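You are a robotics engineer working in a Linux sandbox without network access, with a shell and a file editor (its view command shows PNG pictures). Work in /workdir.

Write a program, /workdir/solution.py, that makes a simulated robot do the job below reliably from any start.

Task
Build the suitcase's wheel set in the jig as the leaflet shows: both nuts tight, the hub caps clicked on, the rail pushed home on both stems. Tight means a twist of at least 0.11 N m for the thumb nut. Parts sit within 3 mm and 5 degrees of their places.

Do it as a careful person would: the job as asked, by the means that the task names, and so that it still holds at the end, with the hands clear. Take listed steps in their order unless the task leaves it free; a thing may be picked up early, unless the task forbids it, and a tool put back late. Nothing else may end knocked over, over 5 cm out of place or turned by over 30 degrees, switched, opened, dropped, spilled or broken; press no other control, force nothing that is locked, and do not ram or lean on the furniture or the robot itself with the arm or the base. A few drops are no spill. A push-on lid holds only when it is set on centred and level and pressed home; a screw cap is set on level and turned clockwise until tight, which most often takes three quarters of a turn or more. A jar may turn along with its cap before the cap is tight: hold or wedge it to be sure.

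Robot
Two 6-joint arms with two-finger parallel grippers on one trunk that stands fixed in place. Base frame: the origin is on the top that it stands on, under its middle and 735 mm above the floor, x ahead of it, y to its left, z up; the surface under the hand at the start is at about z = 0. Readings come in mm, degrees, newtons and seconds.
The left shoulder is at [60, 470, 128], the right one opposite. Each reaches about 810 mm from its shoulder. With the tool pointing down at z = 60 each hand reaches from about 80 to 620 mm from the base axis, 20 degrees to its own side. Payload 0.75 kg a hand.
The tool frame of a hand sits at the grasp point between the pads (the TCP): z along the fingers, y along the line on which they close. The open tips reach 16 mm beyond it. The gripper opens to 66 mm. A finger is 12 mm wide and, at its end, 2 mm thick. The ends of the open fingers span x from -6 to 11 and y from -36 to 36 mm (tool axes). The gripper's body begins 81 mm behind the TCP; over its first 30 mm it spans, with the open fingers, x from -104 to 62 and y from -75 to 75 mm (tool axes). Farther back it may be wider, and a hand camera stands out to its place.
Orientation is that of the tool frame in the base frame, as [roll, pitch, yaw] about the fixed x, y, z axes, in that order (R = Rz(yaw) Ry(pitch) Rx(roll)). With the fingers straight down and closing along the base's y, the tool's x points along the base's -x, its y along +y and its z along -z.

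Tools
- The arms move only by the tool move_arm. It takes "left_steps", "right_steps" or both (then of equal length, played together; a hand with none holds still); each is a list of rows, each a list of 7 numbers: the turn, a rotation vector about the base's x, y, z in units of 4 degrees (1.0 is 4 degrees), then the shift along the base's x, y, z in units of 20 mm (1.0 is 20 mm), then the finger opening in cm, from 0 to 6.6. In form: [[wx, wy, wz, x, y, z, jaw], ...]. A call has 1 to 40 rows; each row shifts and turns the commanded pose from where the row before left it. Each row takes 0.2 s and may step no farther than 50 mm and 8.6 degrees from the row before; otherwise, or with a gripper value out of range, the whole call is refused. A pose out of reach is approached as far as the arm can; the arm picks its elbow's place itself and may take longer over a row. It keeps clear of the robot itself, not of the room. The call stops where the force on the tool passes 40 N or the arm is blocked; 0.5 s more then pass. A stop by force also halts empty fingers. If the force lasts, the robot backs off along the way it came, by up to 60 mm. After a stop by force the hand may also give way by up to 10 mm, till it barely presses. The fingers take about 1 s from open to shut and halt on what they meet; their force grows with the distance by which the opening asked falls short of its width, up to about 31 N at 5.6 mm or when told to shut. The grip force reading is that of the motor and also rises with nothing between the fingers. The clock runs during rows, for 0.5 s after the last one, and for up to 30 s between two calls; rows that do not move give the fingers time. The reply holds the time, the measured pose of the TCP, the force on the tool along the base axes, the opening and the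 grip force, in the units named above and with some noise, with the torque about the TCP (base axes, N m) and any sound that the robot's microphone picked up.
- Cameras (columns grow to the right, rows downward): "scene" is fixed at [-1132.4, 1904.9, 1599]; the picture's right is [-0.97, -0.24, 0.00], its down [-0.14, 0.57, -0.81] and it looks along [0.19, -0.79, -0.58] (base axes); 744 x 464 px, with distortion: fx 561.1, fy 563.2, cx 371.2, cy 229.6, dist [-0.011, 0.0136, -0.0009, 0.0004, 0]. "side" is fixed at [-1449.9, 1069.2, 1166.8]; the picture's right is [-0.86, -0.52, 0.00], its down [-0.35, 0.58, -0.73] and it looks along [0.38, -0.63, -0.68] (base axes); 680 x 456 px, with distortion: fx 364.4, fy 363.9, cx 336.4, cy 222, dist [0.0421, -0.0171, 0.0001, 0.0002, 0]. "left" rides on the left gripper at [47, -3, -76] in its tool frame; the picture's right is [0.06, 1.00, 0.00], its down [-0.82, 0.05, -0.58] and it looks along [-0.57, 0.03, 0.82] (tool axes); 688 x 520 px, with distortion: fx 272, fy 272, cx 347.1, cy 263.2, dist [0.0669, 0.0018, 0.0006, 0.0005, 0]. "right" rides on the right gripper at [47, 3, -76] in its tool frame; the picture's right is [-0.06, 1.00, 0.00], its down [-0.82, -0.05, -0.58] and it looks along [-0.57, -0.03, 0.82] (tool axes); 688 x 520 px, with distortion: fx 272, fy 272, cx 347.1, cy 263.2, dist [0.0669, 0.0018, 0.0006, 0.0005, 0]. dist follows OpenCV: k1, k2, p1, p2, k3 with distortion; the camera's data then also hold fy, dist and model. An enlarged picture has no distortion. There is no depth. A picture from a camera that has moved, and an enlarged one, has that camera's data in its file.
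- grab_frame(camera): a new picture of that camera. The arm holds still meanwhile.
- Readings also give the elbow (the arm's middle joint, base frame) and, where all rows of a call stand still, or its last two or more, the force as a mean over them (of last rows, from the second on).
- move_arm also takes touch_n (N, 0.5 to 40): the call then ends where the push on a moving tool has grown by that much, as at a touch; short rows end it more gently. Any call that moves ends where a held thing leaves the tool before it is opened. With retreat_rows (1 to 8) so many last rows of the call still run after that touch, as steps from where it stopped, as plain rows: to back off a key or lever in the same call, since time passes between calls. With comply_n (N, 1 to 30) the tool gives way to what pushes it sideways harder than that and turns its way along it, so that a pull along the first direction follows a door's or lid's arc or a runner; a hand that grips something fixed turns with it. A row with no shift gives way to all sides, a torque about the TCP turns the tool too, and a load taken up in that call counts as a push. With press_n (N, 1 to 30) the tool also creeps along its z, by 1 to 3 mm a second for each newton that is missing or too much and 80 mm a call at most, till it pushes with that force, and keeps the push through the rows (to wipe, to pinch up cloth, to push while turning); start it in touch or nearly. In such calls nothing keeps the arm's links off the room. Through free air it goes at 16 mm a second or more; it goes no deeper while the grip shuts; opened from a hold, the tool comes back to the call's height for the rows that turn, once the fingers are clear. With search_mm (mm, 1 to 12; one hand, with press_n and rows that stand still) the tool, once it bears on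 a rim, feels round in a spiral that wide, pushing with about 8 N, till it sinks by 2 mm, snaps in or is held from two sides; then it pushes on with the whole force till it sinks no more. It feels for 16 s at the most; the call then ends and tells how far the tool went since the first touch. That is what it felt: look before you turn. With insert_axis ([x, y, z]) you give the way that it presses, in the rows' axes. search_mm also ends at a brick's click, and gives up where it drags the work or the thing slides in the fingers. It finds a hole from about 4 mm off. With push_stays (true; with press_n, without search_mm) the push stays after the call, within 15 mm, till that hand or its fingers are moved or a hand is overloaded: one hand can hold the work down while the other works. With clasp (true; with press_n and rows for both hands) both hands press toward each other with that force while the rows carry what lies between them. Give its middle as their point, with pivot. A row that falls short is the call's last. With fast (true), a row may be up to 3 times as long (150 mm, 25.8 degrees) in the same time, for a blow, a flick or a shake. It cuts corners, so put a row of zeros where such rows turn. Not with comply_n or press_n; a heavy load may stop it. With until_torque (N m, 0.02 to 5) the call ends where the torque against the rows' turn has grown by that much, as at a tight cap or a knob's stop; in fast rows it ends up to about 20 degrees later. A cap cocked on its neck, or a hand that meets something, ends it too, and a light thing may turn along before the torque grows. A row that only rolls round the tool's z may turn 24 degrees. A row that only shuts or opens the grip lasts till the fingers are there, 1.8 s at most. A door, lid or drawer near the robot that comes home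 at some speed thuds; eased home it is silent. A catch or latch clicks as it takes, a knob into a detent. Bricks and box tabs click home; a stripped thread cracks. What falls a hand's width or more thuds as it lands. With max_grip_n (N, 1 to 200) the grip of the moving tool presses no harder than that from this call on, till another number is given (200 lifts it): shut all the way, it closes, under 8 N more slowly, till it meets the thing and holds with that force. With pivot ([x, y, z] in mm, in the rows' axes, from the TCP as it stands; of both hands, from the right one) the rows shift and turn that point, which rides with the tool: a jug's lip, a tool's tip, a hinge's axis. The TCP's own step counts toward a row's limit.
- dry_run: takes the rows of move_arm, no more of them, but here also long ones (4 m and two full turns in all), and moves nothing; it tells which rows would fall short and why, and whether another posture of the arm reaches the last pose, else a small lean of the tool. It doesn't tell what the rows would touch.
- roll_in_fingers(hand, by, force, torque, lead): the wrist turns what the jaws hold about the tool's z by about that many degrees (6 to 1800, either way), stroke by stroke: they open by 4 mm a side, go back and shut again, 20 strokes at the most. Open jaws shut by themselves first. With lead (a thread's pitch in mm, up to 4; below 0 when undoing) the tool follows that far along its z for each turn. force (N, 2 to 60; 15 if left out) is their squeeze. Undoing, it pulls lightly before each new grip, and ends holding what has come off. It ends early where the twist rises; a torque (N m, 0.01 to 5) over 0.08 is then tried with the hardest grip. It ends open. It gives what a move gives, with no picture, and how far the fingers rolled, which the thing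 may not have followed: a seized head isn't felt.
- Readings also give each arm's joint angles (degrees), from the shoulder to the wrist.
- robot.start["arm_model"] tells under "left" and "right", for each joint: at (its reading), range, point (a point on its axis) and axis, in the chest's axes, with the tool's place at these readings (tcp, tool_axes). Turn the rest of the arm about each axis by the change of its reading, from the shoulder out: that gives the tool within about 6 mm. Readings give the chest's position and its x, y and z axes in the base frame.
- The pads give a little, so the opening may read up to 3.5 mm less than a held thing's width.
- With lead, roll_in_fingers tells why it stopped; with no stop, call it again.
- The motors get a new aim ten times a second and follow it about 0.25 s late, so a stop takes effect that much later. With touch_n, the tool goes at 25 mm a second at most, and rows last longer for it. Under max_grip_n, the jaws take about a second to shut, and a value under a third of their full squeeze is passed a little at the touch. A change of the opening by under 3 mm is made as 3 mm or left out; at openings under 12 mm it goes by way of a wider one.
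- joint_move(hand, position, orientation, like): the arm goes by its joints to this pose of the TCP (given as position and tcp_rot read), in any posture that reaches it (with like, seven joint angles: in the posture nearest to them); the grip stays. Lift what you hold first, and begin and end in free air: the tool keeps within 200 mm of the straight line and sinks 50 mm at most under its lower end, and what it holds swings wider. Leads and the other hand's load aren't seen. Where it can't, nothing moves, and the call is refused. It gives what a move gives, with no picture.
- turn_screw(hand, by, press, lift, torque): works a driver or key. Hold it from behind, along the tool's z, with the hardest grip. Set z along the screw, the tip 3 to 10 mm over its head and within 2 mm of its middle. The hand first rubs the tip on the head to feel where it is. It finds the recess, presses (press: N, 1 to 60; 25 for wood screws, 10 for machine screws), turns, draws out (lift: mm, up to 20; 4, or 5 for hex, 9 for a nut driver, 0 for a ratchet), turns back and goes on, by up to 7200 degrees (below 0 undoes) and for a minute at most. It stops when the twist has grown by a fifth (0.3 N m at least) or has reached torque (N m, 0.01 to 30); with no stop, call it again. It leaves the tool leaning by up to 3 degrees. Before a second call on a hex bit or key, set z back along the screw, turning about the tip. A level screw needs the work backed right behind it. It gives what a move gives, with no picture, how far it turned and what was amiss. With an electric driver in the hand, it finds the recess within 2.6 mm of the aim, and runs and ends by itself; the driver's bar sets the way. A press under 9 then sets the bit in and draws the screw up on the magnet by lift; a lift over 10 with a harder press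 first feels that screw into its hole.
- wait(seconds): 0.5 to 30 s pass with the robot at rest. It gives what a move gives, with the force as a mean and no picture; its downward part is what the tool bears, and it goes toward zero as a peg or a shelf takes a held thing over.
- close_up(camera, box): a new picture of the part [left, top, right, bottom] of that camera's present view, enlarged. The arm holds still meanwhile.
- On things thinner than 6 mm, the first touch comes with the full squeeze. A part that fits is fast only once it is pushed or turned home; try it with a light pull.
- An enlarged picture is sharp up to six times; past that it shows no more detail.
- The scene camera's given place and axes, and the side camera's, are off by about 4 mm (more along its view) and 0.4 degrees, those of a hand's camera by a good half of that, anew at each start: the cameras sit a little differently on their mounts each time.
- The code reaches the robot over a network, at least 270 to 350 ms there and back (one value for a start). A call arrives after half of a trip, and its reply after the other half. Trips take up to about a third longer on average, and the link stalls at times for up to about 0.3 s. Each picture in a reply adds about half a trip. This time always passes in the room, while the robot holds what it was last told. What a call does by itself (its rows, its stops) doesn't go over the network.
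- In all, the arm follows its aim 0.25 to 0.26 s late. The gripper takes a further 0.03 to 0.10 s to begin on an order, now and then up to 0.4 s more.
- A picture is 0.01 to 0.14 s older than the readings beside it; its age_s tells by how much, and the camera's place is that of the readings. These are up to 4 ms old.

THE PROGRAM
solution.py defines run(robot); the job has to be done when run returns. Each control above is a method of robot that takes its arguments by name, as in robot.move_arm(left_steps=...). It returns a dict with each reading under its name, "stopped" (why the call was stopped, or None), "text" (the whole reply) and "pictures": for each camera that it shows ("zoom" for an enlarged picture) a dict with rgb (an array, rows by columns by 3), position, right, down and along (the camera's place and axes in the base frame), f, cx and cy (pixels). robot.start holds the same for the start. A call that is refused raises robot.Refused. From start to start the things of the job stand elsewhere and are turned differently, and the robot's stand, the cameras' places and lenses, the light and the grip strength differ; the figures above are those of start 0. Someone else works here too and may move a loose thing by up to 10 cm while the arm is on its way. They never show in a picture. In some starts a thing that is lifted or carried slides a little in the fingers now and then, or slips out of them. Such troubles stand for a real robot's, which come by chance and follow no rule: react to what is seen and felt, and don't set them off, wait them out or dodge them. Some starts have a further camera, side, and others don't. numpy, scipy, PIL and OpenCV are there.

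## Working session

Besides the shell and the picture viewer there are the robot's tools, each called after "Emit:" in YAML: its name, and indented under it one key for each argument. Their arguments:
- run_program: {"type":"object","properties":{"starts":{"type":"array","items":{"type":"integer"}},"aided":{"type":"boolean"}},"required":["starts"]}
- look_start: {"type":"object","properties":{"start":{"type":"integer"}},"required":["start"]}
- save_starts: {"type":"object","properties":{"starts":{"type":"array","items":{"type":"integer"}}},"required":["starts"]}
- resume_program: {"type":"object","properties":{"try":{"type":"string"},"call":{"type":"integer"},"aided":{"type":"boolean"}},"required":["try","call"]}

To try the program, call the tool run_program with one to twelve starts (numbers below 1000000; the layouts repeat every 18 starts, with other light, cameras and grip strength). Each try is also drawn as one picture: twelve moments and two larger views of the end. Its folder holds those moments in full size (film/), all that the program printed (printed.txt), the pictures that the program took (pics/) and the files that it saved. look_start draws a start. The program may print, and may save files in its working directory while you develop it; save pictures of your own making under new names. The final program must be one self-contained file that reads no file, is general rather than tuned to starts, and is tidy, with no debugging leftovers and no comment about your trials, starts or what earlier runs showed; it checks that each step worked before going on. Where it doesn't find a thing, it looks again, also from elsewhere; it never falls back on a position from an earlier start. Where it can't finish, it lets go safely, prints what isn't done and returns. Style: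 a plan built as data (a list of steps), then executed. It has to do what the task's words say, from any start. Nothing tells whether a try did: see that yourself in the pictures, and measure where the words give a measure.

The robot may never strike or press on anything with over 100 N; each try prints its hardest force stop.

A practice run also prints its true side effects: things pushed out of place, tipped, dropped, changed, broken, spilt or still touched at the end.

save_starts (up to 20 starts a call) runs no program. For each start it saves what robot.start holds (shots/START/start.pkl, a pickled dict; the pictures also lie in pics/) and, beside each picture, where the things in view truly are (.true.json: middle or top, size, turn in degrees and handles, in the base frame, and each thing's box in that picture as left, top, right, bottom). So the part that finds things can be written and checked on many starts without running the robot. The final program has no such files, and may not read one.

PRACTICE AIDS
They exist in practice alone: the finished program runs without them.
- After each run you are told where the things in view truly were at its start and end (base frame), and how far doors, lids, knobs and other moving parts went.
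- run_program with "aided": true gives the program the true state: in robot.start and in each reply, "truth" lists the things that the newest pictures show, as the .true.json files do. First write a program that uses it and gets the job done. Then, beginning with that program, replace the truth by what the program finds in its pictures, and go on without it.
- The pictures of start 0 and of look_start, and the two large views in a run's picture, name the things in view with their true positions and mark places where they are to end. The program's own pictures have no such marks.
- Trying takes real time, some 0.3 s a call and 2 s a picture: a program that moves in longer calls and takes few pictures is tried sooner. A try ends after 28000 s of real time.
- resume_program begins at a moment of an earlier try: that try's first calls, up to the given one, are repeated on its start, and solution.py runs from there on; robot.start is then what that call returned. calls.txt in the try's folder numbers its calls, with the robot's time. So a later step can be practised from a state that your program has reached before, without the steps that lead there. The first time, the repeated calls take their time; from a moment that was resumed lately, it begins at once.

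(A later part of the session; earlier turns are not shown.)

View /workdir/v/a.png

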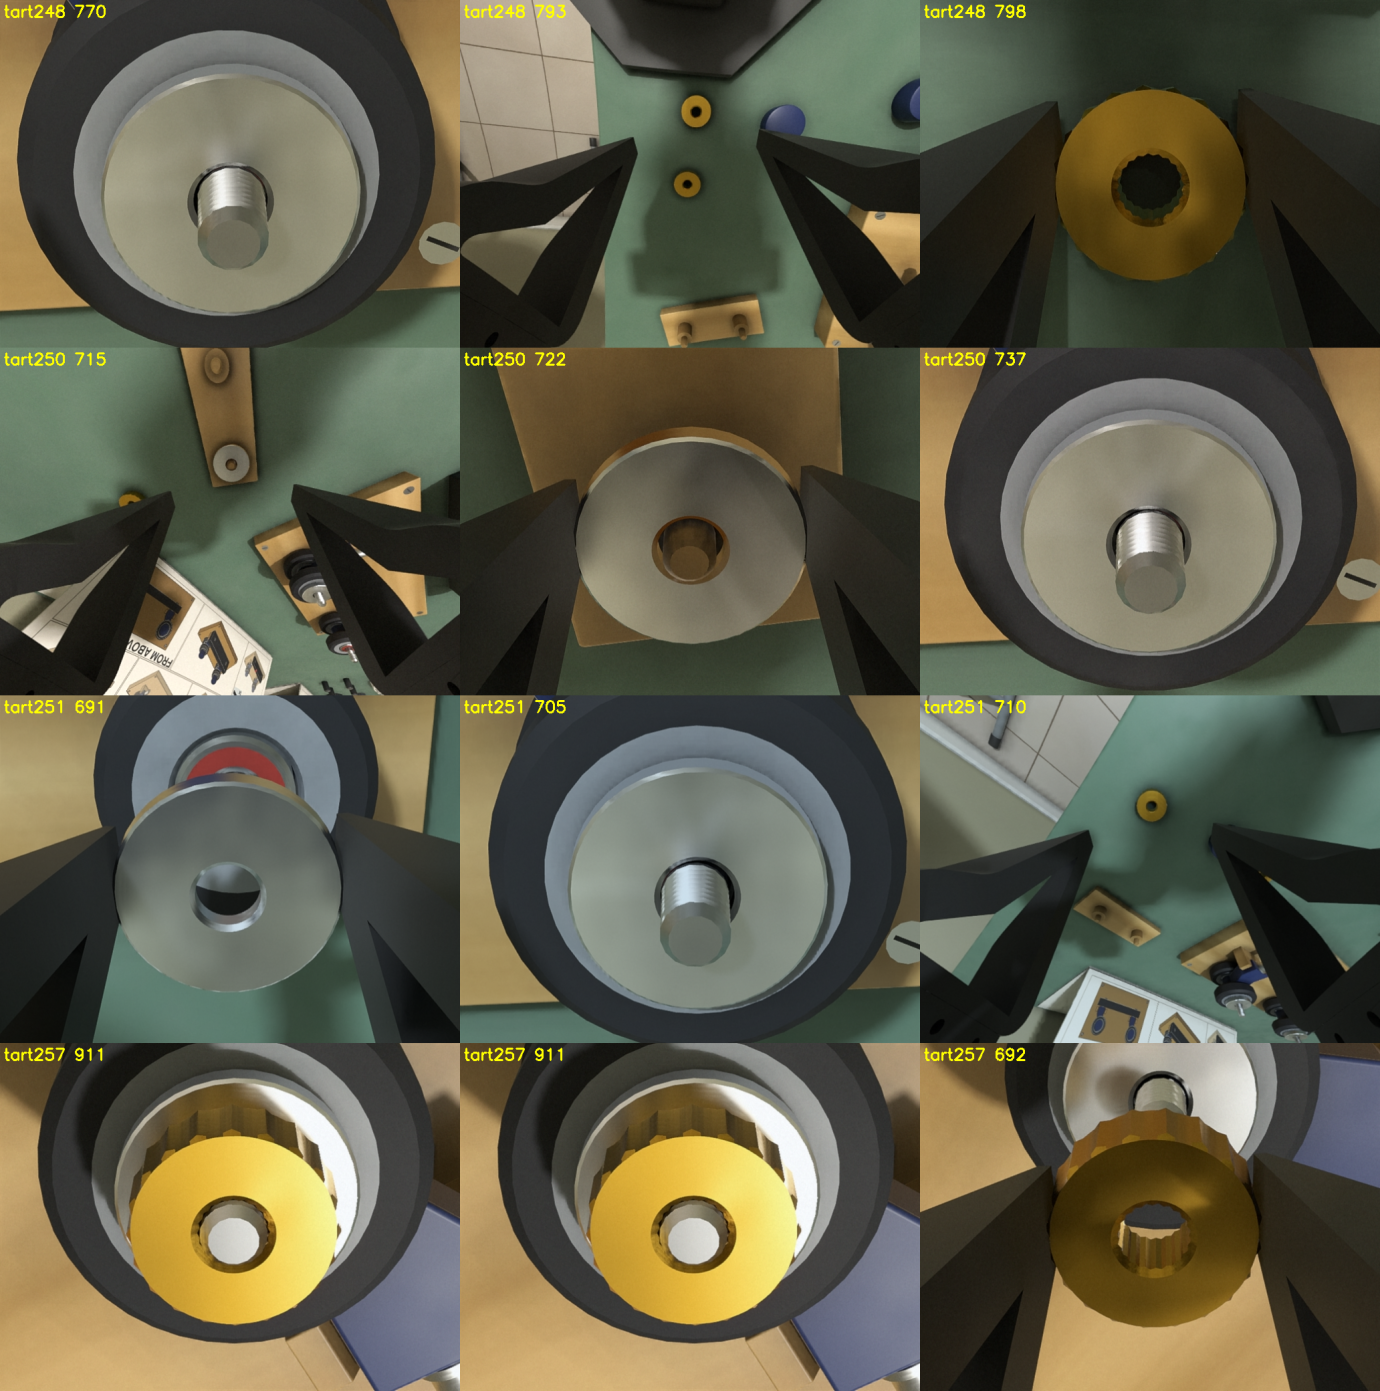

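```bash
cd /workdir && python - <<'EOF'
import numpy as np
for s,a in ((248,818),(250,748),(251,716)):
    L=[l.split() for l in open(f'runs/082_start{s}/calls.txt')]; L=[l for l in L if l[0].isdigit()]
    t=np.array([float(l[1]) for l in L]); d=np.diff(t,prepend=0)
    print(s,' '.join((f'[{L[i][0]}]' if int(L[i][0])%10==0 else '')+(f'{d[i]:.1f}' if L[i][-1]=='move_arm' else L[i][-1][0]) for i in range(a,a+110)),'\n')
EOF
```

```text
248 5.1 [820]c 1.9 1.4 1.6 2.1 1.3 2.2 6.9 1.1 1.4 [830]1.3 1.5 8.4 1.7 1.3 1.3 1.6 1.9 11.2 1.1 [840]1.7 8.4 1.8 1.3 1.4 1.5 2.1 11.9 1.1 1.5 [850]8.3 2.2 10.7 1.1 1.5 8.3 2.3 12.8 1.1 1.5 [860]8.3 1.9 10.7 1.1 1.7 8.3 1.7 1.4 1.3 1.6 [870]2.0 10.7 1.1 1.5 8.3 1.9 4.4 1.5 1.5 1.6 [880]1.5 1.5 1.6 1.5 1.0 1.7 3.7 1.6 1.5 1.7 [890]1.6 1.9 1.5 1.5 1.6 1.5 1.5 2.1 1.4 1.6 [900]1.5 2.8 1.7 2.1 j 3.1 1.2 1.7 1.3 1.5 [910]2.1 1.6 1.6 1.5 1.5 2.2 1.6 1.3 1.5 1.5 [920]1.7 1.5 1.7 1.5 1.6 1.4 2.1 1.5 1.5 

250 3.5 [750]c 1.8 1.2 1.2 1.3 1.4 2.0 1.2 2.0 6.9 [760]1.0 1.2 1.3 1.4 8.3 1.8 1.4 1.9 8.2 1.1 [770]1.4 8.2 1.8 1.4 1.4 2.0 10.7 1.1 1.6 8.3 [780]1.8 12.8 1.0 1.6 8.4 1.9 12.6 1.1 1.4 8.3 [790]1.8 12.2 1.1 1.4 8.3 1.6 1.3 1.4 1.6 1.2 [800]1.5 2.0 11.0 1.1 1.4 8.3 1.6 1.6 1.7 1.2 [810]1.2 1.2 1.5 2.1 3.3 1.4 1.5 1.5 1.9 1.5 [820]1.4 1.4 1.9 1.3 1.6 2.1 j 4.6 1.1 1.6 [830]1.4 1.9 1.6 1.4 1.4 1.4 1.5 1.4 1.1 1.4 [840]1.6 1.8 c 2.2 c 2.1 j 6.1 g 2.1 [850]1.6 1.2 1.4 1.7 c 2.6 j 5.7 c 

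251 4.1 c 1.8 [720]1.2 1.4 2.2 1.2 2.1 6.8 1.1 1.2 1.4 1.5 [730]8.2 1.7 1.2 1.5 1.8 12.7 1.0 1.5 8.2 1.9 [740]12.3 1.0 1.5 8.3 1.6 1.2 1.3 1.2 1.3 1.4 [750]1.9 1.5 2.0 13.0 1.1 1.4 8.3 1.7 1.2 1.2 [760]1.3 1.2 1.3 1.2 1.5 1.8 14.4 1.1 1.4 8.3 [770]2.0 12.3 1.1 1.6 8.2 1.9 11.8 1.1 1.4 8.2 [780]1.7 1.3 1.2 1.4 2.0 4.1 1.5 1.6 1.4 1.6 [790]1.5 1.5 1.4 1.4 1.5 1.9 1.6 2.0 j 4.5 [800]1.1 1.7 1.5 2.0 1.5 1.4 1.5 1.4 1.9 1.0 [810]1.4 1.8 1.8 c 2.3 c d 1.9 j 5.7 [820]g 2.1 1.7 1.5 1.6 c 2.7 
```

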